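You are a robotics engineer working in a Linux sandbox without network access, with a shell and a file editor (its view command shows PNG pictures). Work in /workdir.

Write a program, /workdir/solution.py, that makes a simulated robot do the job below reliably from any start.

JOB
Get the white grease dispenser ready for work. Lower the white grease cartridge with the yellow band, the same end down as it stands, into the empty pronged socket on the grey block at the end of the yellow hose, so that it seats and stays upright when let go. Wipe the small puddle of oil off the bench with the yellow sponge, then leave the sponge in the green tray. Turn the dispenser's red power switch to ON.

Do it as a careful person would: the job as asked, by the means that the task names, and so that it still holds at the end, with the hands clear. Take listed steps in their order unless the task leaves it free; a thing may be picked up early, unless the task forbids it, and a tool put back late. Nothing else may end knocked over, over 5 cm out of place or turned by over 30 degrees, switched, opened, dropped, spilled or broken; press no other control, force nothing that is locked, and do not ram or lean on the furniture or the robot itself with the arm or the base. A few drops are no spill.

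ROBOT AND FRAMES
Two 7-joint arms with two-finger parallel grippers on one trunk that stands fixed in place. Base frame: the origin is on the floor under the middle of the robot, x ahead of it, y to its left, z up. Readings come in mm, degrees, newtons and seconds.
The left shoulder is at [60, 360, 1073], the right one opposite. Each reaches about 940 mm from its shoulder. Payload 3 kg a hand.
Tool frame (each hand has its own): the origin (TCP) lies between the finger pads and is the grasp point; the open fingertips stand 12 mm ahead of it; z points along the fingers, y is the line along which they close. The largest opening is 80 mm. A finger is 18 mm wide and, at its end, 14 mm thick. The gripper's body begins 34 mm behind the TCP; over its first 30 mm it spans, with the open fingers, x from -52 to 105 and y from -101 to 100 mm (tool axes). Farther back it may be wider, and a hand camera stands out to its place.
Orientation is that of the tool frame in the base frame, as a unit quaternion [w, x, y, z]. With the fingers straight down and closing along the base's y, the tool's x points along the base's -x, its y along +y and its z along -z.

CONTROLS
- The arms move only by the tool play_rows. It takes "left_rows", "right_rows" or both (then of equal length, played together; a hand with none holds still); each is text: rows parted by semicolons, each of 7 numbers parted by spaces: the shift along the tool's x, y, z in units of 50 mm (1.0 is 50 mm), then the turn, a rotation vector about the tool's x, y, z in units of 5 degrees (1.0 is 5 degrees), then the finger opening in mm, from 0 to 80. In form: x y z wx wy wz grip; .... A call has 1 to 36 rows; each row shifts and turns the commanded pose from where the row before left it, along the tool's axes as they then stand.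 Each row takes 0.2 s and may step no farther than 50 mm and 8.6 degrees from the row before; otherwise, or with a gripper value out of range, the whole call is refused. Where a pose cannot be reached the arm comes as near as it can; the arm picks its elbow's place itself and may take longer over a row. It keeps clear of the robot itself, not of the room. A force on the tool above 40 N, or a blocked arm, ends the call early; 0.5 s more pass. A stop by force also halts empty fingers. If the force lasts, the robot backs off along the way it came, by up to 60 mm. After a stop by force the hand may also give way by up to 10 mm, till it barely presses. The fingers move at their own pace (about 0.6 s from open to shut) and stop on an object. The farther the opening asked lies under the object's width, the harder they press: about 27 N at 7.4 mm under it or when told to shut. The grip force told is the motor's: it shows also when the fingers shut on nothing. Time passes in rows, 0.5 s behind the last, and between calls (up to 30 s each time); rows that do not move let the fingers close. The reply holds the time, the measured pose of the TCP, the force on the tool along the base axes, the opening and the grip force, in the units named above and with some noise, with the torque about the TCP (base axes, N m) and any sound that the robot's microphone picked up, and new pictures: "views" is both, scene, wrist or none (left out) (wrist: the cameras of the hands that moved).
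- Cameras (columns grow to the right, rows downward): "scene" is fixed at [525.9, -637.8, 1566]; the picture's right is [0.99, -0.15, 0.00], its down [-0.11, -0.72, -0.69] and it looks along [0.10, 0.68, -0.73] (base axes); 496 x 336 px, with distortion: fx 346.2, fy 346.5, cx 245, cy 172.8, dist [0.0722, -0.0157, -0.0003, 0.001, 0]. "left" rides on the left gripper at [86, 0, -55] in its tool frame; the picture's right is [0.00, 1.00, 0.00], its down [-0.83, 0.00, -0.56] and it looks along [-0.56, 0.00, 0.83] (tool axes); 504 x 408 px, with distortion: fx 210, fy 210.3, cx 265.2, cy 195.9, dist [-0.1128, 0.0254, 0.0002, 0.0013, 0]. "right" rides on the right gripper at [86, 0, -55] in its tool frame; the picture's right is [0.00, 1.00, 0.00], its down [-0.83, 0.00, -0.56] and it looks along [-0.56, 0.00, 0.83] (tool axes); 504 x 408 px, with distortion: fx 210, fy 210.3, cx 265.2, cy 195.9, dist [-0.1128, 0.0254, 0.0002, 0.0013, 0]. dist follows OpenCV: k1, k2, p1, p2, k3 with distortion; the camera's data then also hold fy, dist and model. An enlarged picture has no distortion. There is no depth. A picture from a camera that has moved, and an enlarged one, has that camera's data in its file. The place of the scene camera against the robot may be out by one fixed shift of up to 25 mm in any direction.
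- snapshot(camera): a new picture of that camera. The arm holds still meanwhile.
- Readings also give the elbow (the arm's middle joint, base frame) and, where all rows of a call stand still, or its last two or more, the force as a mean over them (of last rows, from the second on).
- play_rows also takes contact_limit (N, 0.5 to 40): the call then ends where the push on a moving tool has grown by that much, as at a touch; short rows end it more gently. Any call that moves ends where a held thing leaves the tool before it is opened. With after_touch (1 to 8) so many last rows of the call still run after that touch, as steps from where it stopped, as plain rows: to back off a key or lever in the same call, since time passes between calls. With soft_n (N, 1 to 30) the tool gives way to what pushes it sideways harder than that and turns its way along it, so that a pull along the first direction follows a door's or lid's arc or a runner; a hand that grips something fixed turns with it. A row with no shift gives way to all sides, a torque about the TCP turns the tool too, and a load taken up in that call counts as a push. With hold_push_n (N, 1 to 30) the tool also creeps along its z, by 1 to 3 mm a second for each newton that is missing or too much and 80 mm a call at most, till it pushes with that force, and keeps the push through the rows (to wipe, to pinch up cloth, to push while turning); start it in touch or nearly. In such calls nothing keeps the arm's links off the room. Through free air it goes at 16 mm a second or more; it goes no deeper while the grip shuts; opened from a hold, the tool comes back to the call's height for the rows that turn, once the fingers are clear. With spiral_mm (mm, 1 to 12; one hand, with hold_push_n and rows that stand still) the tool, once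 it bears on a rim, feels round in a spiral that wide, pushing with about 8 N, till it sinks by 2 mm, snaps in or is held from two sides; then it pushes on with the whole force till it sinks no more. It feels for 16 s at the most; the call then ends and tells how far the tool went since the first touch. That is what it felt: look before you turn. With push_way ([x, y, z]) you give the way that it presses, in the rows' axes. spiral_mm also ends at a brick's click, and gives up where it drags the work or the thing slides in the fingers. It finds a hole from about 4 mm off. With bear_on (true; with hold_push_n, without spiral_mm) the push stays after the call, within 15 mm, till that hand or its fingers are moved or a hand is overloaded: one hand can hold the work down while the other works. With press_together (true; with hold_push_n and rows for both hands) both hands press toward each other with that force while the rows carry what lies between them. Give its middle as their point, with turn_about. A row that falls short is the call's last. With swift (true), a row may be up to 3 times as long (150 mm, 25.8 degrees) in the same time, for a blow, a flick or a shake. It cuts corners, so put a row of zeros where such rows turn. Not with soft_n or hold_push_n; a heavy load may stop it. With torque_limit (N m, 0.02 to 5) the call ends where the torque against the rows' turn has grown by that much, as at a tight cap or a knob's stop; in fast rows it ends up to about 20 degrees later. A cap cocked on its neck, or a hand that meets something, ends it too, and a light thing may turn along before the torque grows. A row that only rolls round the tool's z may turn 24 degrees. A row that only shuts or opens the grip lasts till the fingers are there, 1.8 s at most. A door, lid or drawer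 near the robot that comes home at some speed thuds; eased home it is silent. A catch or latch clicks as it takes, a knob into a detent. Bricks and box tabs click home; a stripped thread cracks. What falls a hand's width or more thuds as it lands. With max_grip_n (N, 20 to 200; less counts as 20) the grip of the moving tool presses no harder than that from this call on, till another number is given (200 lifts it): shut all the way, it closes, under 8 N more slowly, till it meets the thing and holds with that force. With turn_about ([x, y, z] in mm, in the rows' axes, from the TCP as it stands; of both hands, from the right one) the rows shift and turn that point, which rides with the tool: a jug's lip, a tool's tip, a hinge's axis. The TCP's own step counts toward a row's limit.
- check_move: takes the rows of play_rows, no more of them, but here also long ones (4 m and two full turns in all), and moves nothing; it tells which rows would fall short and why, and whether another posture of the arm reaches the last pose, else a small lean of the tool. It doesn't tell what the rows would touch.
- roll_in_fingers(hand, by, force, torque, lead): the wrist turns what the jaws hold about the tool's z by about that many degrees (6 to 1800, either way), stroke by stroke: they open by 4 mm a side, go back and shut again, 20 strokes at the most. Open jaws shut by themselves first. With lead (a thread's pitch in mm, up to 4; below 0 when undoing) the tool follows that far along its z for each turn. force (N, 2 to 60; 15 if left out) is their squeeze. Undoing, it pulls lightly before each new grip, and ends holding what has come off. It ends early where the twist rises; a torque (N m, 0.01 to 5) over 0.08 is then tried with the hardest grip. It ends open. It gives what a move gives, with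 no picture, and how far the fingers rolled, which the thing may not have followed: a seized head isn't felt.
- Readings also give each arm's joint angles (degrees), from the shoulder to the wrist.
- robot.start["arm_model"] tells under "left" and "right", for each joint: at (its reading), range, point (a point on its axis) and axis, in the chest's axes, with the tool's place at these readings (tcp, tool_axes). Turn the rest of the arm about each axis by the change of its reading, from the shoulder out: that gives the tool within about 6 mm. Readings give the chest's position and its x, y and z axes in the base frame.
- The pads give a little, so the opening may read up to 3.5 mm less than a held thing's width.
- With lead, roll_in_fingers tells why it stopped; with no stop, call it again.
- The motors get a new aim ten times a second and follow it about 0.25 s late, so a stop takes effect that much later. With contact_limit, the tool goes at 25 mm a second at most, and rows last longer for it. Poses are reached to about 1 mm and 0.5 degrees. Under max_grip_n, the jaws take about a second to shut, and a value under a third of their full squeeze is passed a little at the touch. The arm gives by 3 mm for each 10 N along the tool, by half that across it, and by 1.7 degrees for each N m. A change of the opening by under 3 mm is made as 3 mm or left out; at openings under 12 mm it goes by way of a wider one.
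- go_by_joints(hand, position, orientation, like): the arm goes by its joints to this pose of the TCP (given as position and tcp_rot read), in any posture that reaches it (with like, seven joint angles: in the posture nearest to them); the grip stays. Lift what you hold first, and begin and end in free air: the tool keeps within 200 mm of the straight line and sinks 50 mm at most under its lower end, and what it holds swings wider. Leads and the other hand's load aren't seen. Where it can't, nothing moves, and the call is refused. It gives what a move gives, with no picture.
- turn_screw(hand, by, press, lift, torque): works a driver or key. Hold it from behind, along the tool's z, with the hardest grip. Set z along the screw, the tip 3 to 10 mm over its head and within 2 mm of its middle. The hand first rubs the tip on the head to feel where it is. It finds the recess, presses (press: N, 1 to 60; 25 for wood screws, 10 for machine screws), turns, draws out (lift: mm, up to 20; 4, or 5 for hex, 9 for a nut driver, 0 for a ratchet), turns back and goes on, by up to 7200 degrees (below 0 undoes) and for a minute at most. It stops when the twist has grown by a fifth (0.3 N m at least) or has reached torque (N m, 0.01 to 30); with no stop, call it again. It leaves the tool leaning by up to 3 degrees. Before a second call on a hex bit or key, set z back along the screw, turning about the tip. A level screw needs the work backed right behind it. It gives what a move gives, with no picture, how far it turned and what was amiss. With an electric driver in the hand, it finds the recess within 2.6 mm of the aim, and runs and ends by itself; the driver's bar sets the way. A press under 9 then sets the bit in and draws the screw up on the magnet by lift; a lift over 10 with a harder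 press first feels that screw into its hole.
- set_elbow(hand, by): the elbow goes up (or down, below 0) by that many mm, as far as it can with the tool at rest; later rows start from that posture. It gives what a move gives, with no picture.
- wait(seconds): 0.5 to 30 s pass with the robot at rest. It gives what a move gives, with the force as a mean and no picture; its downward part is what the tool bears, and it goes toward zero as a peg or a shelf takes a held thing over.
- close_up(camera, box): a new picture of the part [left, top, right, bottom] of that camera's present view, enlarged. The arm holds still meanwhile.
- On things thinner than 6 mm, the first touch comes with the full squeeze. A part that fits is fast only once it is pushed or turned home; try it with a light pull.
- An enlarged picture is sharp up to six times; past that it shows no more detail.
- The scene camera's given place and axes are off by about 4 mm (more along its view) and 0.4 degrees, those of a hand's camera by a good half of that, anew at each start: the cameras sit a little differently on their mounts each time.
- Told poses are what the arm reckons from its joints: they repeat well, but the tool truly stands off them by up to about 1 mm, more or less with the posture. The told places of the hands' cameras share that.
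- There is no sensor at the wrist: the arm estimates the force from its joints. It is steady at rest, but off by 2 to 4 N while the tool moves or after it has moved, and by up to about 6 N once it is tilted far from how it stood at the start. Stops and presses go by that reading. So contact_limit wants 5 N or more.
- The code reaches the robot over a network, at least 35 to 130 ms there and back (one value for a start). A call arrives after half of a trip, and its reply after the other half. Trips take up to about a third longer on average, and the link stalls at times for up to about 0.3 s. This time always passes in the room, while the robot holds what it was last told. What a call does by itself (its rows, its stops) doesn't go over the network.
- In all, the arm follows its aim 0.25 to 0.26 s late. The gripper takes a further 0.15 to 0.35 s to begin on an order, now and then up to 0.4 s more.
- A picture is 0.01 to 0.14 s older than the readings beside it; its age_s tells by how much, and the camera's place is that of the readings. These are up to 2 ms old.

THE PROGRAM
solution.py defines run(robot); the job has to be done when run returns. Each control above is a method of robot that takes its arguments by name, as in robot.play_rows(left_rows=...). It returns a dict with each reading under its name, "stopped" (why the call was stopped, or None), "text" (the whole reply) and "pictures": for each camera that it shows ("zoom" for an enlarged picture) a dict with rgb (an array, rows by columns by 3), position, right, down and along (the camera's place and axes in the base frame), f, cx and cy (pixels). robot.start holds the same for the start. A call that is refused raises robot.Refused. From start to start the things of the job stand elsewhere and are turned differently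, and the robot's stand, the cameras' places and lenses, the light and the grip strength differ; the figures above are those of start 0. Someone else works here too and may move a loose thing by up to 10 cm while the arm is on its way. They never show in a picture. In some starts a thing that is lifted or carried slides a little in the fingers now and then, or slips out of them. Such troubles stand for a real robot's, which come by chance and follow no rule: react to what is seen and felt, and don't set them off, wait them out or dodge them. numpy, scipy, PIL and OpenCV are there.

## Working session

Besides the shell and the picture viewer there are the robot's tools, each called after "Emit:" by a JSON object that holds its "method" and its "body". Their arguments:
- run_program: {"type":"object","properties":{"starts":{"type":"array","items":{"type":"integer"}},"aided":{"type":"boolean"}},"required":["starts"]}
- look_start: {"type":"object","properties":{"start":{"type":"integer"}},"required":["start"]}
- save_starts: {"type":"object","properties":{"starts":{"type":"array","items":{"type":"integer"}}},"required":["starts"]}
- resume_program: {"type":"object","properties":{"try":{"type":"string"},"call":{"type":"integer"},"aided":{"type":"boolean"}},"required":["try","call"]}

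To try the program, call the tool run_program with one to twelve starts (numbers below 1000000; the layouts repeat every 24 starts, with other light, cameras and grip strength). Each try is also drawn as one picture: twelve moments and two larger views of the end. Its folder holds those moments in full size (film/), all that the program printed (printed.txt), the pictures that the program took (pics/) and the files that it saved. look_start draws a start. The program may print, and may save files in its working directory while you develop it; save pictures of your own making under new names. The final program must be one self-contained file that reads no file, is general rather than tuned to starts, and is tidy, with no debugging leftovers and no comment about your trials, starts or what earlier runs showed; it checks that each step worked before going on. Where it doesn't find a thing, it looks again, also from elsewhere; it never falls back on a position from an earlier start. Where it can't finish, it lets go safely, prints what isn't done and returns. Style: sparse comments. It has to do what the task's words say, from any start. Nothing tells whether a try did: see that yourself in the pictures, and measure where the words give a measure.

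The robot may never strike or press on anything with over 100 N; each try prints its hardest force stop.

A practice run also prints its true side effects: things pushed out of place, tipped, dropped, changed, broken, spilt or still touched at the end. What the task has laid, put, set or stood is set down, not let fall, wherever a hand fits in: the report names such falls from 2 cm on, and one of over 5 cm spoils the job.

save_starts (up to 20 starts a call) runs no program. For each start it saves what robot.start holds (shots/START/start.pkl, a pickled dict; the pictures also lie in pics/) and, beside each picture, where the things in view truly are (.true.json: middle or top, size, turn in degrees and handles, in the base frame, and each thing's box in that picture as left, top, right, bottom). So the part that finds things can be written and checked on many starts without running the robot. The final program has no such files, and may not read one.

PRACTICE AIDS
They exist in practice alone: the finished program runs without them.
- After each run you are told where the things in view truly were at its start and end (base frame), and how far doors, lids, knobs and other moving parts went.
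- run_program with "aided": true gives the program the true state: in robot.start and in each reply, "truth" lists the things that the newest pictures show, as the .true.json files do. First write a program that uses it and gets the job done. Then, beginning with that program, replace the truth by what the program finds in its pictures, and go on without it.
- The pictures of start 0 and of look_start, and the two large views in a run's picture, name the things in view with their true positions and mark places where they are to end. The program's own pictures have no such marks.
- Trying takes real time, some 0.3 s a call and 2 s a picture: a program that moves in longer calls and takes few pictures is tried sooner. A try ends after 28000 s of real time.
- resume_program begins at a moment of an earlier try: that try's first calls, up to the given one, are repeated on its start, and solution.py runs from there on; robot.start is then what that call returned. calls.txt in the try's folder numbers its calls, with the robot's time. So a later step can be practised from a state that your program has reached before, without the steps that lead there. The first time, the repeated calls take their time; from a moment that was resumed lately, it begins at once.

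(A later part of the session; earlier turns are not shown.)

```bash
cd /workdir; cat dev/parts/4_job.py
```

```text
TUBE_LOAD = rings(TUBE_RADIUS, np.linspace(0, TUBE_LENGTH, 9), 12)
SPONGE_GRIP = 22.0
KNOB_GRIP, KNOB_OPENING = 8.0, 48.0


def best_first(scored, most):
    return [item for score, item in sorted(scored, key=lambda pair: -pair[0])[:most] if score > -np.inf]


def merit(arm, poses, room, opening, load=NOTHING):
    """How comfortable the poses are for the arm: room for the hand and reach to spare."""
    reach = min(arm.reach_left(pose) for pose in poses)
    if reach < 3:
        return -np.inf
    gap = hand_gap(poses, room, opening, load)
    return -np.inf if gap < 4 else -100 / min(gap, 25) - 60 / min(reach, 40)


def is_upright(tube, within=5.0):
    return angle(tube[1][:, 2], Z) < within


class Job:
    def __init__(self, robot):
        self.robot = robot
        self.arms = [Arm(robot, side) for side in ('left', 'right')]
        self.station = self.tube = self.sponge = self.tray = self.oil = None
        self.working = None

    def room(self, without=()):
        """Everything to keep clear of."""
        room = station_boxes(self.station)
        for name, pose, boxes in (('cartridge', self.tube, tube_boxes), ('sponge', self.sponge, sponge_boxes),
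                                  ('tray', self.tray, tray_boxes)):
            if pose is not None and name not in without and all(arm.holding != name for arm in self.arms):
                room += boxes(pose)
        return room

    def at(self, x, y, z=BENCH):
        return placed(self.station, (x, y, z))

    def nearest_first(self, point):
        return sorted(self.arms, key=lambda arm: np.linalg.norm(arm.shoulder - point))

    def scene(self):
        return Picture(self.robot.snapshot(camera='scene')['pictures']['scene'])

    def park(self, arm):
        outward = np.sign(arm.shoulder[1])
        for ahead, aside in ((340, 50), (380, -20), (300, 160)):
            goal = (arm.shoulder + [ahead, outward * aside, 90], aim(0, 90))
            try:
                if arm.off_by(goal) > 10:
                    arm.travel(goal, self.room())
                return
            except Blocked:
                pass
        raise Setback(f'the {arm.side} arm finds no way back')

    def use(self, arm):
        """Clear the other arm out of this one's way."""
        if self.working is not arm:
            self.park(self.arms[1 - self.arms.index(arm)])
            self.working = arm

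    def look_at(self, target, distance, arms=None, pitches=(90, 75, 60, 45), bearing=None, high=0.15, around=None):
        """Bring a hand's camera to bear on the target, which appears above the picture's middle by high."""
        room, occluders = self.room(), station_boxes(self.station, ('left prong', 'right prong', 'knob'))
        for arm, farther in itertools.product(arms or self.nearest_first(target), (1.0, 1.3)):
            facing = heading(target - arm.shoulder) if bearing is None else bearing
            eye_to_target = farther * distance * unit(CAMERA_ALONG + high * CAMERA_UP)
            views = []
            for (rank, pitch), aside in itertools.product(enumerate(pitches), range(-75, 76, 15)):
                rotation = aim(facing + aside, pitch)
                pose = (target - rotation @ (CAMERA_PLACE + eye_to_target), rotation)
                if not occluders.hide(placed(pose, CAMERA_PLACE), target[None])[0] and arm.reach_left(pose) > 12:
                    free = hand_gap([pose], room, arm.opening, arm.load) > 22
                    views.append((-2 * rank - abs(aside) / 15 if free else -np.inf, pose))
            for pose in best_first(views, 6):
                try:
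                    arm.route(arm.posture, pose, room)
                except Blocked:
                    continue
                self.use(arm)
                arm.travel(pose, room)
                return arm.picture(around)
        raise Blocked('no place to look from')

    def search(self, what, finder, last, arms=None, **view):
        """Find a thing where it was last seen, or else from elsewhere; the answer comes from a look straight at it."""
        def hints():
            if last is not None:
                yield last
            yield finder(self.scene())
            for x, y in ((-120, 170), (-210, -280), (-200, 420), (60, 170), (-120, -100), (-220, -500)):
                try:
                    yield finder(self.look_at(self.at(x, y, BENCH + 20), 380, arms))
                except Blocked:
                    pass

        for found in hints():
            for _ in range(3):
                if found is None:
                    break
                expected = found[0] + (45 * found[1][:, 2] if what == 'cartridge' else 0)
                try:
                    before, found = found, finder(self.look_at(expected + 15 * Z, 300, arms, **view))
                except Blocked:
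                    break
                if found is not None and np.linalg.norm(found[0] - before[0]) < 45:
                    log('found', what, found[0], local(self.station, found[0]), heading(found[1][:, 0]), found[1][:, 2])
                    return found
        raise Setback(f'the {what} is nowhere to be seen')

    def survey(self):
        """Find the station, and roughly the loose things."""
        start = self.robot.start['pictures']
        pictures = [Picture(start[arm.side], arm.pose, arm.width) for arm in self.arms] + [Picture(start['scene'])]
        self.station = find_station(pictures)
        for swivel in (35, -70, 35):
            if self.station is None:
                for arm in self.arms:
                    arm.move([(arm.pose[0] + 15 * Z, turn(Z, swivel) @ arm.pose[1])])
                pictures = [arm.picture() for arm in self.arms] + [self.scene()]
                self.station = find_station(pictures)
        if self.station is None:
            raise Setback('the dispenser is nowhere to be seen')

        def first(finder, middle):
            found = [(pic, finder(pic)) for pic in pictures]
            found = [(pic.on_hand - np.linalg.norm(pic.ideal(middle(pose))) / 2, pose) for pic, pose in found if pose is not None]
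            return next(iter(best_first(found, 1)), None)

        self.tube = first(lambda pic: find_tube(pic, self.station), lambda pose: pose[0])
        self.sponge = first(lambda pic: find_sponge(pic, self.station, self.tube), lambda pose: pose[0])
        self.tray = first(lambda pic: find_tray(pic, self.station), lambda pose: pose[0])
        log('station', self.station[0], heading(self.station[1][:, 0]))
        self.measure_socket()

    def measure_socket(self):
        """Refine the station's pose on a close view of the socket's block."""
        around = placed(self.station, corners((-105, -75, BENCH), (70, 70, SEAT)))
        for aside in (-12, -40, 15):
            bearing = heading(self.station[1][:, 0]) + aside
            pic = self.look_at(self.at(0, 0, SEAT), 200, pitches=(75, 62, 50), bearing=bearing, around=around)
            station, fitting = fit_station([pic], self.station, ('block', 'plate'), 2.5, (24, 12, 6, 4))
            log('socket', station[0], heading(station[1][:, 0]), fitting)
            if fitting > 50 and np.linalg.norm(station[0] - self.station[0]) < 15:
                kept = spin(spin_between(self.station[1], station[1]) / 4) @ self.station[1]
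                self.station = (station[0], kept)
                return
        raise Setback('the socket is not where the dispenser should have it')

    # The cartridge

    def locate_tube(self):
        self.tube = self.search('cartridge', self.spot_tube, self.tube, pitches=(75, 60, 90, 45))

    def spot_tube(self, pic):
        seated = self.seated_tube(pic)
        return seated if seated is not None else find_tube(pic, self.station)

    def seated_tube(self, pic):
        socket = (self.at(0, 0, SEAT), np.eye(3))
        if (tube_score(pic, socket, station_boxes(self.station)) or 0) < 0.35:
            return None
        tube, score = fit_free_tube([pic], socket, station_boxes(self.station))
        log('in socket', local(self.station, tube[0]), tube[1][:, 2], score)
        return tube if score > 0.6 else None

    def is_seated(self, tube):
        x, y, z = local(self.station, tube[0])
        return abs(x) < 12 and abs(y) < 8 and abs(z - SEAT) < 7 and is_upright(tube, 6)

    def tube_holds(self, arm, tube, room, hold, ahead):
        """The best poses for one way of holding the cartridge (pitch, roll, depth under its top)."""
        pitch, roll, depth = hold
        scored = []
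        for azimuth in range(0, 360, 10):
            pose = (placed(tube, (TUBE_LENGTH - depth) * Z), tube[1] @ aim(azimuth, pitch, roll))
            if arm.reach_left(pose) > 3:
                natural = angle(pose[1][:, 2], unit(pose[0] - arm.shoulder) - Z) / 60
                scored.append((merit(arm, [pose, backed(pose, ahead)], room, 60) - natural, pose))
        return [pair for pair in sorted(scored, key=lambda pair: -pair[0])[:7:2] if pair[0] > -np.inf]

    def plan_tube(self, tube, target, holds):
        """An arm, a grasp and a pose to let go at, which together take the cartridge to the target."""
        room, options = self.room(without=['cartridge']), []
        for arm, hold in itertools.product(self.arms, holds):
            grasps = self.tube_holds(arm, tube, room, hold, 45)
            drops = self.tube_holds(arm, target, room, hold, 45) if grasps else []
            options += [(a + b - abs(hold[0] - 45) / 30 - hold[1] / 90, (arm, grasp, drop))
                        for (a, grasp), (b, drop) in itertools.product(grasps, drops)]
        failed = set()
        for arm, grasp, drop in best_first(options, 120):
            culprit = id(grasp)
            if id(grasp) in failed:
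                continue
            try:
                posture = arm.route(arm.posture._replace(opening=80), backed(grasp, 80), room + tube_boxes(tube))[1]
                posture = arm.glide(posture._replace(opening=60), [grasp], room)
                posture = arm.glide(posture._replace(opening=37), [self.lifted(grasp, tube)], room)
                culprit = None
                posture = posture._replace(load=local(grasp, placed(tube, TUBE_LOAD)))
                posture = arm.route(posture, self.lifted(drop, target), room)[1]
                arm.glide(posture._replace(opening=60, load=NOTHING), [drop, backed(drop, 70)], room)
                return arm, grasp, drop
            except Blocked:
                failed.add(culprit)
        return None

    @staticmethod
    def lifted(pose, tube):
        """The pose raised until the cartridge clears the prongs."""
        return shifted(pose, max(PRONG_TOP + 25 - placed(tube, TUBE_LOAD)[:, 2].min(), 20) * Z)

    def pick_tube(self, arm, grasp):
        """Close in on the cartridge, looking again on the way, and lift it."""
        self.use(arm)
        if arm.opening < 80:
            arm.set_fingers(80)
        arm.travel(backed(grasp, 80), self.room())
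        planned, occluders = self.tube, station_boxes(self.station)
        arm.opening = 60
        for distance in (40, 0):
            pic = arm.picture()
            if is_upright(planned, 0.1) and planned[0][2] == BENCH:
                tube, score = fit_tube([pic], planned[0][:2], standing_tube, occluders)
            else:
                tube, score = fit_free_tube([pic], planned, occluders)
            shift = placed(tube, 100 * Z) - placed(planned, 100 * Z)
            log('closing in', tube[0], shift, score)
            if score < 0.6 or np.linalg.norm(shift) > 8:
                self.tube = find_tube(pic, self.station) or planned
                raise Setback('the cartridge has moved')
            goal = backed(shifted(grasp, shift), distance)
            arm.glide(arm.posture, [goal], self.room(without=['cartridge']), 1.0)
            arm.move([goal], 12, within=1.2)
        self.tube = tube
        arm.grasp('cartridge', (31, 42), local(arm.pose, placed(tube, TUBE_LOAD)))
        in_hand = (local(arm.pose, tube[0]), arm.pose[1].T @ tube[1])
        arm.move([self.lifted(arm.pose, tube)], 12)
        return in_hand

    def held_tube(self, arm, in_hand):
        """See how the cartridge sits in the fingers now; returns its pose in the tool's frame."""
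        pic = arm.picture()
        arm.check_hold()
        expected = (placed(arm.pose, in_hand[0]), arm.pose[1] @ in_hand[1])
        tube, score = fit_free_tube([pic], expected, None)
        log('in hand', local(arm.pose, tube[0]) - in_hand[0], 'grip', local(arm.pose, placed(tube, 105 * Z)), tube[1][:, 2], score)
        if score < 0.55:
            return in_hand
        arm.load = local(arm.pose, placed(tube, TUBE_LOAD))
        return local(arm.pose, tube[0]), arm.pose[1].T @ tube[1]

    @staticmethod
    def pose_for(drop, in_hand, target):
        """The pose near drop that puts the held cartridge on the target."""
        axis, rotation = drop[1] @ in_hand[1][:, 2], drop[1]
        if angle(axis, target[1][:, 2]) > 2.5:
            rotation = swing(axis, target[1][:, 2]) @ rotation
        return target[0] - rotation @ (in_hand[0] + 10 * in_hand[1][:, 2]) + 10 * target[1][:, 2], rotation

    def put_tube(self, arm, drop, in_hand, target):
        """Carry the cartridge over the target, lower it until it bears, and let go."""
        room = self.room()
        in_hand = self.held_tube(arm, in_hand)
        arm.travel(self.lifted(self.pose_for(drop, in_hand, target), target), room)
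        for _ in range(4):
            in_hand = self.held_tube(arm, in_hand)
            goal = self.pose_for(drop, in_hand, target)
            arm.glide(arm.posture._replace(load=NOTHING), [shifted(goal, 45 * Z), goal], room, 1.0)
            arm.move([shifted(goal, 45 * Z)], 8, 3, within=0.9)
            if arm.lower(goal, 6) < 6:
                break
            arm.move([self.lifted(arm.pose, target)], 10)
        else:
            raise Setback('the cartridge does not go down')
        self.tube = target
        arm.set_fingers(60)
        arm.move([backed(arm.pose, 70)], 10)

    def free_spots(self, radius, without):
        """Places on the open mat with at least this much room around them."""
        room = self.room(without)
        spots = [self.at(x, y) for x in range(-270, 1, 30) for y in range(-240, 331, 30) if x - radius > BENCH_FRONT - 5]
        return [spot for spot in spots if room.gap(spot[None] + 15 * Z, far=radius) >= radius]

    def plan_cartridge(self):
        """Straight to the socket if one grasp serves both ends; else first to a handier place on the bench."""
        tube, socket = self.tube, (self.at(0, 0, SEAT), np.eye(3))
        watched = [(pitch, 0, 19) for pitch in (20, 30, 40, 50, 60, 75, 90)]
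        if is_upright(tube):
            plan = self.plan_tube(tube, socket, watched)
            if plan:
                return plan, socket
        holds = [(pitch, roll, 19 if pitch > 20 else 30) for pitch in (0, 15, 30, 45, 60, 90) for roll in (0, 180)]
        spots = sorted(self.free_spots(70, ['cartridge']), key=lambda spot: np.linalg.norm(spot - self.at(-130, 130)))
< truncated lines 300-323 >
...('sponge', lambda pic: find_sponge(pic, self.station, self.tube), self.sponge, arms)

    def locate_tray(self, arms=None):
        self.tray = self.search('tray', lambda pic: find_tray(pic, self.station), self.tray, arms, high=0.25 if arms else 0.15)

    def locate_oil(self):
        occluders = self.room()
        for x, y in ((-200, 20), (-200, -250), (-150, 300), (0, 170)):
            target = self.at(x, y)
            for _ in range(2):
                oil = find_oil(self.look_at(target, 300), self.station, occluders)[0]
                if oil is None:
                    break
                if np.linalg.norm(oil.mean(0) - target) < 70:
                    log('oil', local(self.station, oil).min(0), local(self.station, oil).max(0))
                    return oil
                target = oil.mean(0)
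        raise Setback('the oil is nowhere to be seen')

    def sponge_grasps(self, sponge):
        """Poses that take the sponge from above, across its narrower side."""
        size = np.abs(sponge[1][2]) @ SPONGE
        lengthwise = next(axis for axis in sponge[1].T if abs(axis[2]) < 0.7)
        position = sponge[0] + (size / 2 - 30 + SPONGE_GRIP) * Z
        return [(position, aim(heading(lengthwise) + half, 90)) for half in (0, 180)]

    @staticmethod
    def sponge_load():
        return lattice(SPONGE * [-0.5, -0.5, 0] + (SPONGE_GRIP - 30) * Z, SPONGE * [0.5, 0.5, 0] + SPONGE_GRIP * Z, 15)

    def pick_sponge(self, arms):
        """Take the sponge with the first of the arms that can; returns that arm."""
        room = self.room(without=['sponge'])
        for arm in arms:
            scored = [(merit(arm, [grasp, backed(grasp, 60)], room, 76) - angle(grasp[1][:, 1], arm.pose[1][:, 1]) / 90, grasp)
                      for grasp in self.sponge_grasps(self.sponge)]
            for grasp in best_first(scored, 2):
                try:
                    posture = arm.route(arm.posture._replace(opening=80), backed(grasp, 90), self.room())[1]
                    arm.glide(posture._replace(opening=76), [grasp], room)
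                except Blocked:
                    continue
                self.take_sponge(arm, grasp)
                return arm
        raise Blocked('no grasp reaches the sponge')

    def take_sponge(self, arm, grasp):
        self.use(arm)
        if arm.opening < 80:
            arm.set_fingers(80)
        arm.travel(backed(grasp, 90), self.room())
        arm.opening = 76
        for distance in (45, 0):
            sponge = find_sponge(arm.picture(), self.station, self.tube)
            if sponge is None:
                raise Setback('the sponge has moved')
            self.sponge = sponge
            goal = min(self.sponge_grasps(sponge), key=lambda pose: angle(pose[1][:, 0], grasp[1][:, 0]))
            log('closing in', sponge[0], goal[0] - grasp[0], angle(goal[1][:, 0], grasp[1][:, 0]))
            if np.linalg.norm(goal[0] - grasp[0]) > 10 or angle(goal[1][:, 0], grasp[1][:, 0]) > 12:
                raise Setback('the sponge has moved')
            arm.glide(arm.posture, [backed(goal, distance)], self.room(without=['sponge']), 1.0)
            arm.move([backed(goal, distance)], 12)
        arm.grasp('sponge', (8, 50), self.sponge_load())
        arm.move([backed(arm.pose, 65)], 15)

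    def wipe_strokes(self, oil, rotation, across):
        """Tool positions that land the sponge beside the oil and draw it to and fro over all of it."""
        way, lane = (rotation[:, 1], rotation[:, 0]) if abs(across) == 2 else (rotation[:, 0], rotation[:, 1])
        way = way * np.sign(across)
        deep, wide = SPONGE[1::-1] / 2 if abs(across) == 2 else SPONGE[:2] / 2
        along, beside = oil @ way, oil @ lane
        near, far = along.min() - deep - 5, max(along.max() - deep + 22, along.min() + 20)
        spread = max(np.ptp(beside) / 2 - wide + 12, 5)
        lanes = (beside.min() + beside.max()) / 2 + spread * np.array([0, 0, -1, -1, 1, 1, 0, 0])
        ends = [near, far, far, near, near, far, far, near]
        return [(way * end + lane * offset + (BENCH + SPONGE_GRIP) * Z, rotation) for end, offset in zip(ends, lanes)]

    def plan_wipe(self, arm, oil):
        room, scored = self.room(), []
        for azimuth, across in itertools.product(range(0, 360, 15), (-2, 2, -1, 1)):
            strokes = self.wipe_strokes(oil, aim(azimuth, 90), across)
            footprint = local(self.station, np.vstack([placed(pose, arm.load) for pose in strokes]))
            if footprint[:, 0].min() > BENCH_FRONT + 3:
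                twist = angle(strokes[0][1][:, 1], arm.pose[1][:, 1]) / 90
                scored.append((merit(arm, strokes[:7], room, 24, arm.load) - twist - (abs(across) == 1), strokes))
        for strokes in best_first(scored, 25):
            try:
                arm.glide(arm.route(arm.posture, backed(strokes[0], 55), room)[1], strokes, room)
                return strokes
            except Blocked:
                pass
        raise Blocked('no room to wipe')

    def wipe(self, arm, oil):
        strokes = self.plan_wipe(arm, oil)
        arm.travel(backed(strokes[0], 55), self.room())
        arm.move([backed(strokes[0], 14)], 15)
        height = arm.lower(strokes[0], 6, 5)
        if height > 9:
            raise Setback('the sponge does not lie flat on the bench')
        for pair in (strokes[1:4], strokes[4:]):
            level = arm.pose[0][2] - strokes[0][0][2]
            if arm.play([shifted(pose, level * Z) for pose in pair], 12, hold_push_n=6)['stopped']:
                raise Setback('the wiping was stopped')
        arm.play([backed(arm.pose, 60)], 15)

    def oil_left(self, arm, oil):
        """Look at the wiped place, past the sponge; returns what is left there, if anything."""
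        middle = oil.mean(0)
        for aside in (0, 45, -45):
            bearing = heading(middle - arm.shoulder) + aside
            pic = self.look_at(middle, 230, [arm], (90, 75), bearing, 0.4)
            left, seen = find_oil(pic, self.station, self.room(), 24)
            in_view = np.mean([np.linalg.norm(seen - point, axis=1).min() < 3 for point in oil[::10]]) if len(seen) else 0
            log('oil left', None if left is None else (4 * len(left), local(self.station, left.mean(0))), in_view)
            if left is not None and np.linalg.norm(left.mean(0) - middle) < 110:
                return left
            if in_view > 0.9:
                return None
        raise Setback('the wiped place cannot be seen')

    def wipe_oil(self):
        if self.oil is None:
            self.oil = self.locate_oil()
        self.locate_tray()
        self.locate_sponge()
        reach = self.oil.mean(0)
        arm = self.pick_sponge(sorted(self.arms, key=lambda a: max(np.linalg.norm(a.shoulder - p) for p in (reach, self.sponge[0]))))
        oil = self.oil
        for _ in range(4):
            self.wipe(arm, oil)
            oil = self.oil_left(arm, self.oil)
            if oil is None:
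                return
        raise Setback('some oil stays on the bench')

    def put_sponge(self, arm, scored, clear=60):
        """Set the sponge down at the best of the poses that the arm can manage; False if there is none."""
        room = self.room()
        for pose in best_first(scored, 20):
            try:
                posture = arm.route(arm.posture, backed(pose, clear), room)[1]
                arm.glide(posture._replace(opening=68), [pose], room, 2.0)
            except Blocked:
                continue
            arm.travel(backed(pose, clear), room)
            arm.move([backed(pose, 16)], 12, contact_limit=8)
            if arm.lower(pose, 4, 5) > 9:
                raise Setback('the sponge does not go down')
            self.sponge = (arm.pose[0] + (15 - SPONGE_GRIP) * Z, turn(Z, heading(pose[1][:, 0])))
            arm.set_fingers(68)
            arm.move([backed(pose, 80)], 15)
            return True
        return False

    def tray_poses(self, arm):
        room, scored = self.room(), []
        for x, y, azimuth in itertools.product((-30, 0, 30), (-15, 0, 15), range(0, 360, 15)):
            pose = (placed(self.tray, (x, y, TRAY_FLOOR + SPONGE_GRIP)), self.tray[1] @ aim(azimuth, 90))
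            if arm.reach_left(pose) > 8 and room.gap(placed(pose, arm.load)) > 12:
                twist = angle(pose[1][:, 1], arm.pose[1][:, 1]) / 90
                others = merit(arm, [pose], station_boxes(self.station), 68)
                scored.append((others + merit(arm, [pose], room, 68) - twist - np.hypot(x, y) / 20, pose))
        return scored

    def handover_poses(self, giver, taker):
        room, scored = self.room(), []
        for spot, azimuth in itertools.product(self.free_spots(45, ()), range(0, 360, 30)):
            pose = (spot + SPONGE_GRIP * Z, aim(azimuth, 90))
            if min(giver.reach_left(pose), taker.reach_left(pose)) > 15:
                if local(self.station, placed(pose, giver.load))[:, 0].min() > BENCH_FRONT + 12:
                    twist = angle(pose[1][:, 1], giver.pose[1][:, 1]) / 90
                    scored.append((merit(giver, [pose], room, 80, giver.load) + merit(taker, [pose], room, 80) - twist, pose))
        return scored

    def sponge_in_tray(self, pic):
        """Whether the picture shows the sponge within the tray's walls."""
        tray = find_tray(pic, self.station)
        self.tray = self.tray if tray is None else tray
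        for blob, _ in blobs(opened(pic.yellow, 2), 80, 4):
            points = local(self.tray, pic.at_height(outline(blob), BENCH + TRAY_FLOOR + 22))[:, :2]
            area = cv2.contourArea(cv2.convexHull(points.astype(np.float32)))
            log('yellow in tray', area, np.abs(points).max(0))
            if area > 2000 and (np.abs(points) < TRAY[:2] / 2 + 3).all():
                return True
        return False

    def stow_sponge(self):
        arm = next((arm for arm in self.arms if arm.holding), None)
        for _ in range(3):
            if arm is None:
                self.locate_tray()
                if self.sponge_in_tray(self.working.picture()):
                    return
                self.locate_sponge()
                arm = self.pick_sponge(self.nearest_first(self.tray[0]))
            other = self.arms[1 - self.arms.index(arm)]
            if best_first(self.tray_poses(arm), 1):
                self.locate_tray([arm])
                if self.put_sponge(arm, self.tray_poses(arm)):
                    if self.sponge_in_tray(self.look_at(self.tray[0] + 20 * Z, 300, [arm])):
                        return
                    raise Setback('the sponge is not in the tray')
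            if not self.put_sponge(arm, self.handover_poses(arm, other)):
                raise Blocked('no place to hand the sponge over')
            self.locate_sponge([other])
            arm = self.pick_sponge([other])
        raise Setback('the sponge does not get into the tray')

    # The switch

    def read_knob(self):
        guess = placed(self.station, KNOB_FACE)
        around = placed(self.station, corners(KNOB_FACE - 30, KNOB_FACE + 30))
        arm = self.nearest_first(guess)[0]
        for aside, distance in ((0, 150), (15, 190), (-15, 190)):
            bearing = heading(self.station[1][:, 0]) + aside
            knob = find_knob(self.look_at(guess, distance, [arm], (55, 65, 75), bearing, 0.0, around), self.station)
            log('knob', knob)
            if knob is not None:
                return arm, *knob
        raise Setback('the power switch cannot be made out')

    def plan_stroke(self, arm, face, wanted):
        """The poses of one turn of the knob, as long as the room around it allows."""
        room = self.room(without=['sponge'])
        room = Boxes([box for box in room.boxes if tuple(box[1]) != STATION['knob'][0]])
        axis, bearing = self.station[1][:, 0], heading(self.station[1][:, 0])
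        for stroke in (min(wanted, longest) for longest in (33, 24, 16, 10)):
            scored = []
            for pitch, middle in itertools.product((40, 44, 47, 50), (-16, -8, 0, 8, 16)):
                poses = [(face + KNOB_GRIP * axis, turn(axis, middle + part * stroke) @ aim(bearing, pitch)) for part in (-0.5, 0, 0.5)]
                scored.append((merit(arm, poses, room, KNOB_OPENING) - abs(middle) / 16, poses))
            for poses in best_first(scored, 8):
                try:
                    posture = arm.route(arm.posture._replace(opening=KNOB_OPENING), backed(poses[0], 45), self.room())[1]
                    arm.glide(posture, poses + [backed(poses[-1], 45)], room)
                    log('stroke', stroke, hand_gap(poses, room, KNOB_OPENING), 90 - angle(poses[1][1][:, 2], -Z))
                    return poses
                except Blocked:
                    pass
        raise Blocked('no room to turn the switch')

    def switch_on(self):
        for _ in range(12):
            arm, face, pointer = self.read_knob()
            if pointer > POINTER_ON - 4:
                return
            if arm.opening != KNOB_OPENING:
                arm.set_fingers(KNOB_OPENING)
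            poses = self.plan_stroke(arm, face, POINTER_ON - pointer + 5)
            arm.travel(backed(poses[0], 45), self.room())
            arm.move(poses[:1], 5, within=1.2, contact_limit=10)
            arm.set_fingers(0)
            if not 22 < arm.width < 36:
                raise Setback('the fingers missed the knob')
            arm.play(poses[1:], 5, 2.5)
            arm.set_fingers(KNOB_OPENING)
            arm.play([backed(arm.pose, 45)], 10)
        raise Setback('the switch does not come to ON')

    # The whole job

    def let_go(self):
        """Set down whatever is held and draw the hands back from whatever they are near."""
        for arm in self.arms:
            if arm.holding or arm.opening == 0:
                arm.set_fingers(60)
            if self.station is not None and hand_gap([arm.pose], self.room(), arm.opening) < 15:
                arm.play([backed(arm.pose, 50)], 10)

    def attempt(self, step, tries):
        for _ in range(tries):
            try:
                step()
                return True
            except (Setback, self.robot.Refused) as setback:
                print(f'{step.__name__}: {setback}')
                self.let_go()
        return False

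    def work(self):
        steps = [(self.survey, 2, 'finding the dispenser'), (self.seat_cartridge, 7, 'seating the cartridge'),
                 (self.wipe_oil, 6, 'wiping up the oil'), (self.stow_sponge, 6, 'leaving the sponge in the tray'),
                 (self.switch_on, 4, 'switching the power on')]
        while steps and self.attempt(*steps[0][:2]):
            steps.pop(0)
        if self.station is not None:
            for arm in self.arms:
                self.attempt(lambda: self.park(arm), 2)
        print('Not done: ' + ', '.join(name for _, _, name in steps) if steps else 'Done.')


def run(robot):
    Job(robot).work()
```

```bash
cd /workdir; sed -n 292,330p dev/parts/4_job.py; cat dev/tp.py; cat dev/tv.py; cat dev/ds.py; cat dev/kv.py; cat dev/lib.py
```

```text
        tube, socket = self.tube, (self.at(0, 0, SEAT), np.eye(3))
        watched = [(pitch, 0, 19) for pitch in (20, 30, 40, 50, 60, 75, 90)]
        if is_upright(tube):
            plan = self.plan_tube(tube, socket, watched)
            if plan:
                return plan, socket
        holds = [(pitch, roll, 19 if pitch > 20 else 30) for pitch in (0, 15, 30, 45, 60, 90) for roll in (0, 180)]
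        spots = sorted(self.free_spots(70, ['cartridge']), key=lambda spot: np.linalg.norm(spot - self.at(-130, 130)))
        spots = [spot for spot in spots if not is_upright(tube) or np.linalg.norm(spot - tube[0]) > 40]
        for spot in spots[:12:4]:
            plan = self.plan_tube(tube, (spot, np.eye(3)), holds)
            if plan:
                return plan, (spot, np.eye(3))
        raise Setback('no grasp reaches the cartridge')

    def seat_cartridge(self):
        for _ in range(3):
            self.locate_tube()
            if self.is_seated(self.tube):
                return
            (arm, grasp, drop), target = self.plan_cartridge()
            log('plan', arm.side, 'grasp az', heading(grasp[1][:, 2]), 'pitch', 90 - angle(grasp[1][:, 2], -Z), 'drop az', heading(drop[1][:, 2]), target[0])
            self.put_tube(arm, drop, self.pick_tube(arm, grasp), target)
            seated = self.seated_tube(arm.picture())
            if seated is not None and self.is_seated(seated):
                return
        raise Setback('the cartridge is not seated')

    # The oil and the sponge

    def locate_sponge(self, arms=None):
        self.sponge = self.search('sponge', lambda pic: find_sponge(pic, self.station, self.tube), self.sponge, arms)

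    def locate_tray(self, arms=None):
        self.tray = self.search('tray', lambda pic: find_tray(pic, self.station), self.tray, arms, high=0.25 if arms else 0.15)

    def locate_oil(self):
        occluders = self.room()
        for x, y in ((-200, 20), (-200, -250), (-150, 300), (0, 170)):
from lib import load,truth
import sol,time,sys
from sol import *
class Fake:
    Refused=KeyError
    def __init__(s,d): s.start=d
def mkjob(s):
    t=truth(s); J=Job(Fake(load(s))); k=t['cartridge socket']
    J.station=flat_pose(*k['top'][:2],k['yaw']+90); J.tube=standing_tube(t['grease cartridge']['centre'])
    cs=np.array(t['sponge']['corners']); e=cs[1]-cs[0] if np.linalg.norm(cs[1]-cs[0])>70 else cs[2]-cs[1]
    J.sponge=flat_pose(*t['sponge']['centre'][:2],heading(e),835); J.tray=flat_pose(*t['parts tray']['centre'][:2],t['parts tray']['yaw'],820)
    return J
if __name__=='__main__':
  for s in range(24):
    J=mkjob(s); t0=time.time()
    try:
        (arm,g,d),tg=J.plan_cartridge(); room=J.room(['cartridge'])
        print(s,arm.side,'az %.0f pitch %.0f drop az %.0f'%(heading(g[1][:,2]),90-angle(g[1][:,2],-Z),heading(d[1][:,2])),'gap %.0f %.0f reach %.0f %.0f'%(hand_gap([g],room,60),hand_gap([d],room,60),arm.reach_left(g),arm.reach_left(d)),tg[0][2],'%.1fs'%(time.time()-t0))
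    except Setback as e: print(s,e,time.time()-t0)
from lib import *
import sys,time
exec(open('parts/1_geom.py').read()); exec(open('parts/2_vision.py').read())
np.set_printoptions(precision=1,suppress=True,linewidth=190)
def pics(d):
    o={}
    for c in ('left','right'):
        w,x,y,z=d[c+'_tcp_rot']; o[c]=Picture(d['pictures'][c],(np.array(d[c+'_position']),Rotation.from_quat([x,y,z,w]).as_matrix()),d[c+'_gripper_width'])
    o['scene']=Picture(d['pictures']['scene']); return o
def wrap(a,m=180): return (a+m/2)%m-m/2
if __name__=='__main__':
  for s in range(int(sys.argv[1]),int(sys.argv[2])):
    d=load(s); t=truth(s); t0=time.time(); P=pics(d)
    st=find_station(list(P.values())); k=t['cartridge socket']
    if st is None: print(s,'NO STATION'); continue
    out=[f"{s} st {st[0][:2]-k['top'][:2]} {heading(st[1][:,0])-k['yaw']-90:.1f} {station_score([P['left'],P['right']],[st])[0]:.2f} {time.time()-t0:.1f}s"]
    tb={c:find_tube(p,st) for c,p in P.items()}
    out.append('tube '+' '.join('-' if v is None else str(v[0][:2]-t['grease cartridge']['centre'][:2])+('L' if v[1][2,2]<.5 else '') for v in tb.values()))
    cs=np.array(t['sponge']['corners']); e=cs[1]-cs[0] if np.linalg.norm(cs[1]-cs[0])>70 else cs[2]-cs[1]
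    v=[find_sponge(p,st,tb[c]) for c,p in P.items()]
    out.append('sp '+' '.join('-' if x is None else str(np.r_[x[0][:2]-t['sponge']['centre'][:2],wrap(heading(x[1][:,0])-heading(e))])+('L' if x[1][2,2]<.5 else '') for x in v))
    v=[find_tray(p,st) for p in P.values()]
    out.append('tray '+' '.join('-' if x is None else str(np.r_[x[0][:2]-t['parts tray']['centre'][:2],wrap(heading(x[1][:,0])-t['parts tray']['yaw'])]) for x in v))
    v=find_oil(P['left'],st,station_boxes(st))[0]
    out.append('oil '+('-' if v is None else f'{local(st,v).mean(0)[:2]} {4*len(v)}'))
    print(' | '.join(out).replace('  ',' ').replace('  ',' '),f'{time.time()-t0:.1f}s')
from kv import *
import os,re
def runs(which=(9,10)):
    for d in sorted(glob.glob('/workdir/runs/*')):
        m=re.match(r'(\d+)_start(\d+)',os.path.basename(d))
        if int(m[1]) in which and os.path.exists(d+'/log.txt'):
            s=int(m[2]); t=truth(s%24); k=t['cartridge socket']
            yield f'{int(m[1])}.{s}',pickle.load(open(d+'/kept.pkl','rb')),open(d+'/log.txt').read().split('\n'),t,flat_pose(*k['top'][:2],k['yaw']+90)
def after(L,prefix):
    "picture ids that directly precede log lines with this prefix"
    return [int(L[i-1].split()[1]) for i,l in enumerate(L) if l.startswith(prefix) and L[i-1].startswith('  pic')]
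def wrap(a,m=180): return (a+m/2)%m-m/2
import sys, pickle, glob, numpy as np, cv2
from lib import *
import sol
from sol import *
def kept(n):
    n=str(n).split('.'); d=glob.glob(f'/workdir/runs/{int(n[0]):03d}_start{n[1] if len(n)>1 else "*"}')[0]
    return pickle.load(open(d+'/kept.pkl','rb'))
def P(k): return Picture(*k)
def dots(im,pic,pts,col=(255,0,255),k=1):
    for p in pic.project(pts):
        cv2.circle(im,tuple(np.round((p+.5)*k-.5).astype(int)),1,col,-1)
def up(k,f=1): 
    im=np.ascontiguousarray(np.asarray(k[0]['rgb'],np.uint8)); return cv2.resize(im,None,fx=f,fy=f,interpolation=cv2.INTER_CUBIC)
if __name__=='__main__':
    ims=[]
    for a in sys.argv[1:]:
        if '.' in a: K=kept(a); run=a; continue
        i=int(a); im=up(K[i]); im=cv2.resize(im,(504,408)); cv2.putText(im,f'{run}:{i}',(5,20),0,0.7,(255,0,255),2); ims.append(im)
    save('/tmp/v.png',grid(ims,min(3,len(ims))))
import pickle, json, numpy as np, cv2
def load(s): return pickle.load(open(f'/workdir/shots/{s}/start.pkl','rb'))
def truth(s):
    t={}
    for c in ('scene','left','right'):
        for th in json.load(open(f'/workdir/shots/{s}/pics/000_{c}.true.json'))['things']:
            t.setdefault(th['name'],th)
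    return t
def save(name,rgb): cv2.imwrite(name,np.ascontiguousarray(rgb[...,::-1]))
def grid(ims,n):
    h=max(i.shape[0] for i in ims); w=max(i.shape[1] for i in ims)
    ims=[np.pad(i,((0,h-i.shape[0]),(0,w-i.shape[1]),(0,0))) for i in ims]
    while len(ims)%n: ims.append(np.zeros_like(ims[0]))
    return np.vstack([np.hstack(ims[i:i+n]) for i in range(0,len(ims),n)])
def axes(c): return np.array([c['right'],c['down'],c['along']],float)
def proj(c,P):
    Q=(np.asarray(P,float)-c['position'])@axes(c).T
    x,y=Q[...,0]/Q[...,2],Q[...,1]/Q[...,2]
    if 'dist' in c:
        k1,k2,p1,p2,k3=c['dist']; r=x*x+y*y; s=1+r*(k1+r*(k2+r*k3))
        x,y=x*s+2*p1*x*y+p2*(r+2*x*x),y*s+p1*(r+2*y*y)+2*p2*x*y
    return np.stack([c['cx']+c['f']*x,c['cy']+c.get('fy',c['f'])*y],-1)
def ray(c,uv):
    K=np.array([[c['f'],0,c['cx']],[0,c.get('fy',c['f']),c['cy']],[0,0,1]])
    n=cv2.undistortPointsIter(np.array(uv,float).reshape(-1,1,2),K,np.array(c.get('dist',np.zeros(5))),None,None,(3,30,1e-9)).reshape(-1,2)
    d=np.c_[n,np.ones(len(n))]@axes(c); return d/np.linalg.norm(d,axis=1)[:,None]
def onz(c,uv,z,ax=2):
    d=ray(c,uv); return c['position']+d*((z-c['position'][ax])/d[:,ax])[:,None]
def tri(obs):
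    A=np.zeros((3,3)); b=np.zeros(3)
    for c,uv in obs:
        d=ray(c,uv)[0]; M=np.eye(3)-np.outer(d,d); A+=M; b+=M@c['position']
    p=np.linalg.solve(A,b); return np.round(p,1),[round(float(np.linalg.norm(proj(c,p)-uv)),1) for c,uv in obs]
def drawbox(im,c,lo,hi,T=lambda p:p,col=(255,0,255),k=1):
    import itertools
    C=np.array(list(itertools.product(*zip(lo,hi))),float)
    for i in range(8):
        for b in (1,2,4):
            if not i&b:
                P=T(np.linspace(C[i],C[i|b],12))
                Q=(P-c['position'])@axes(c).T
                ok=(Q[:,2]>20)&(np.hypot(Q[:,0],Q[:,1])<2*Q[:,2])
                if ok.sum()>1: cv2.polylines(im,[np.round(((proj(c,P[ok])+.5)*k-.5)*8).astype(np.int32)],False,col,1,cv2.LINE_AA,3)
def station(s):
    t=truth(s)['cartridge socket']; a=np.radians(t['yaw']+90); R=np.array([[np.cos(a),-np.sin(a),0],[np.sin(a),np.cos(a),0],[0,0,1]]); O=np.array([*t['top'][:2],0])
    return lambda p:np.asarray(p,float)@R.T+O
```

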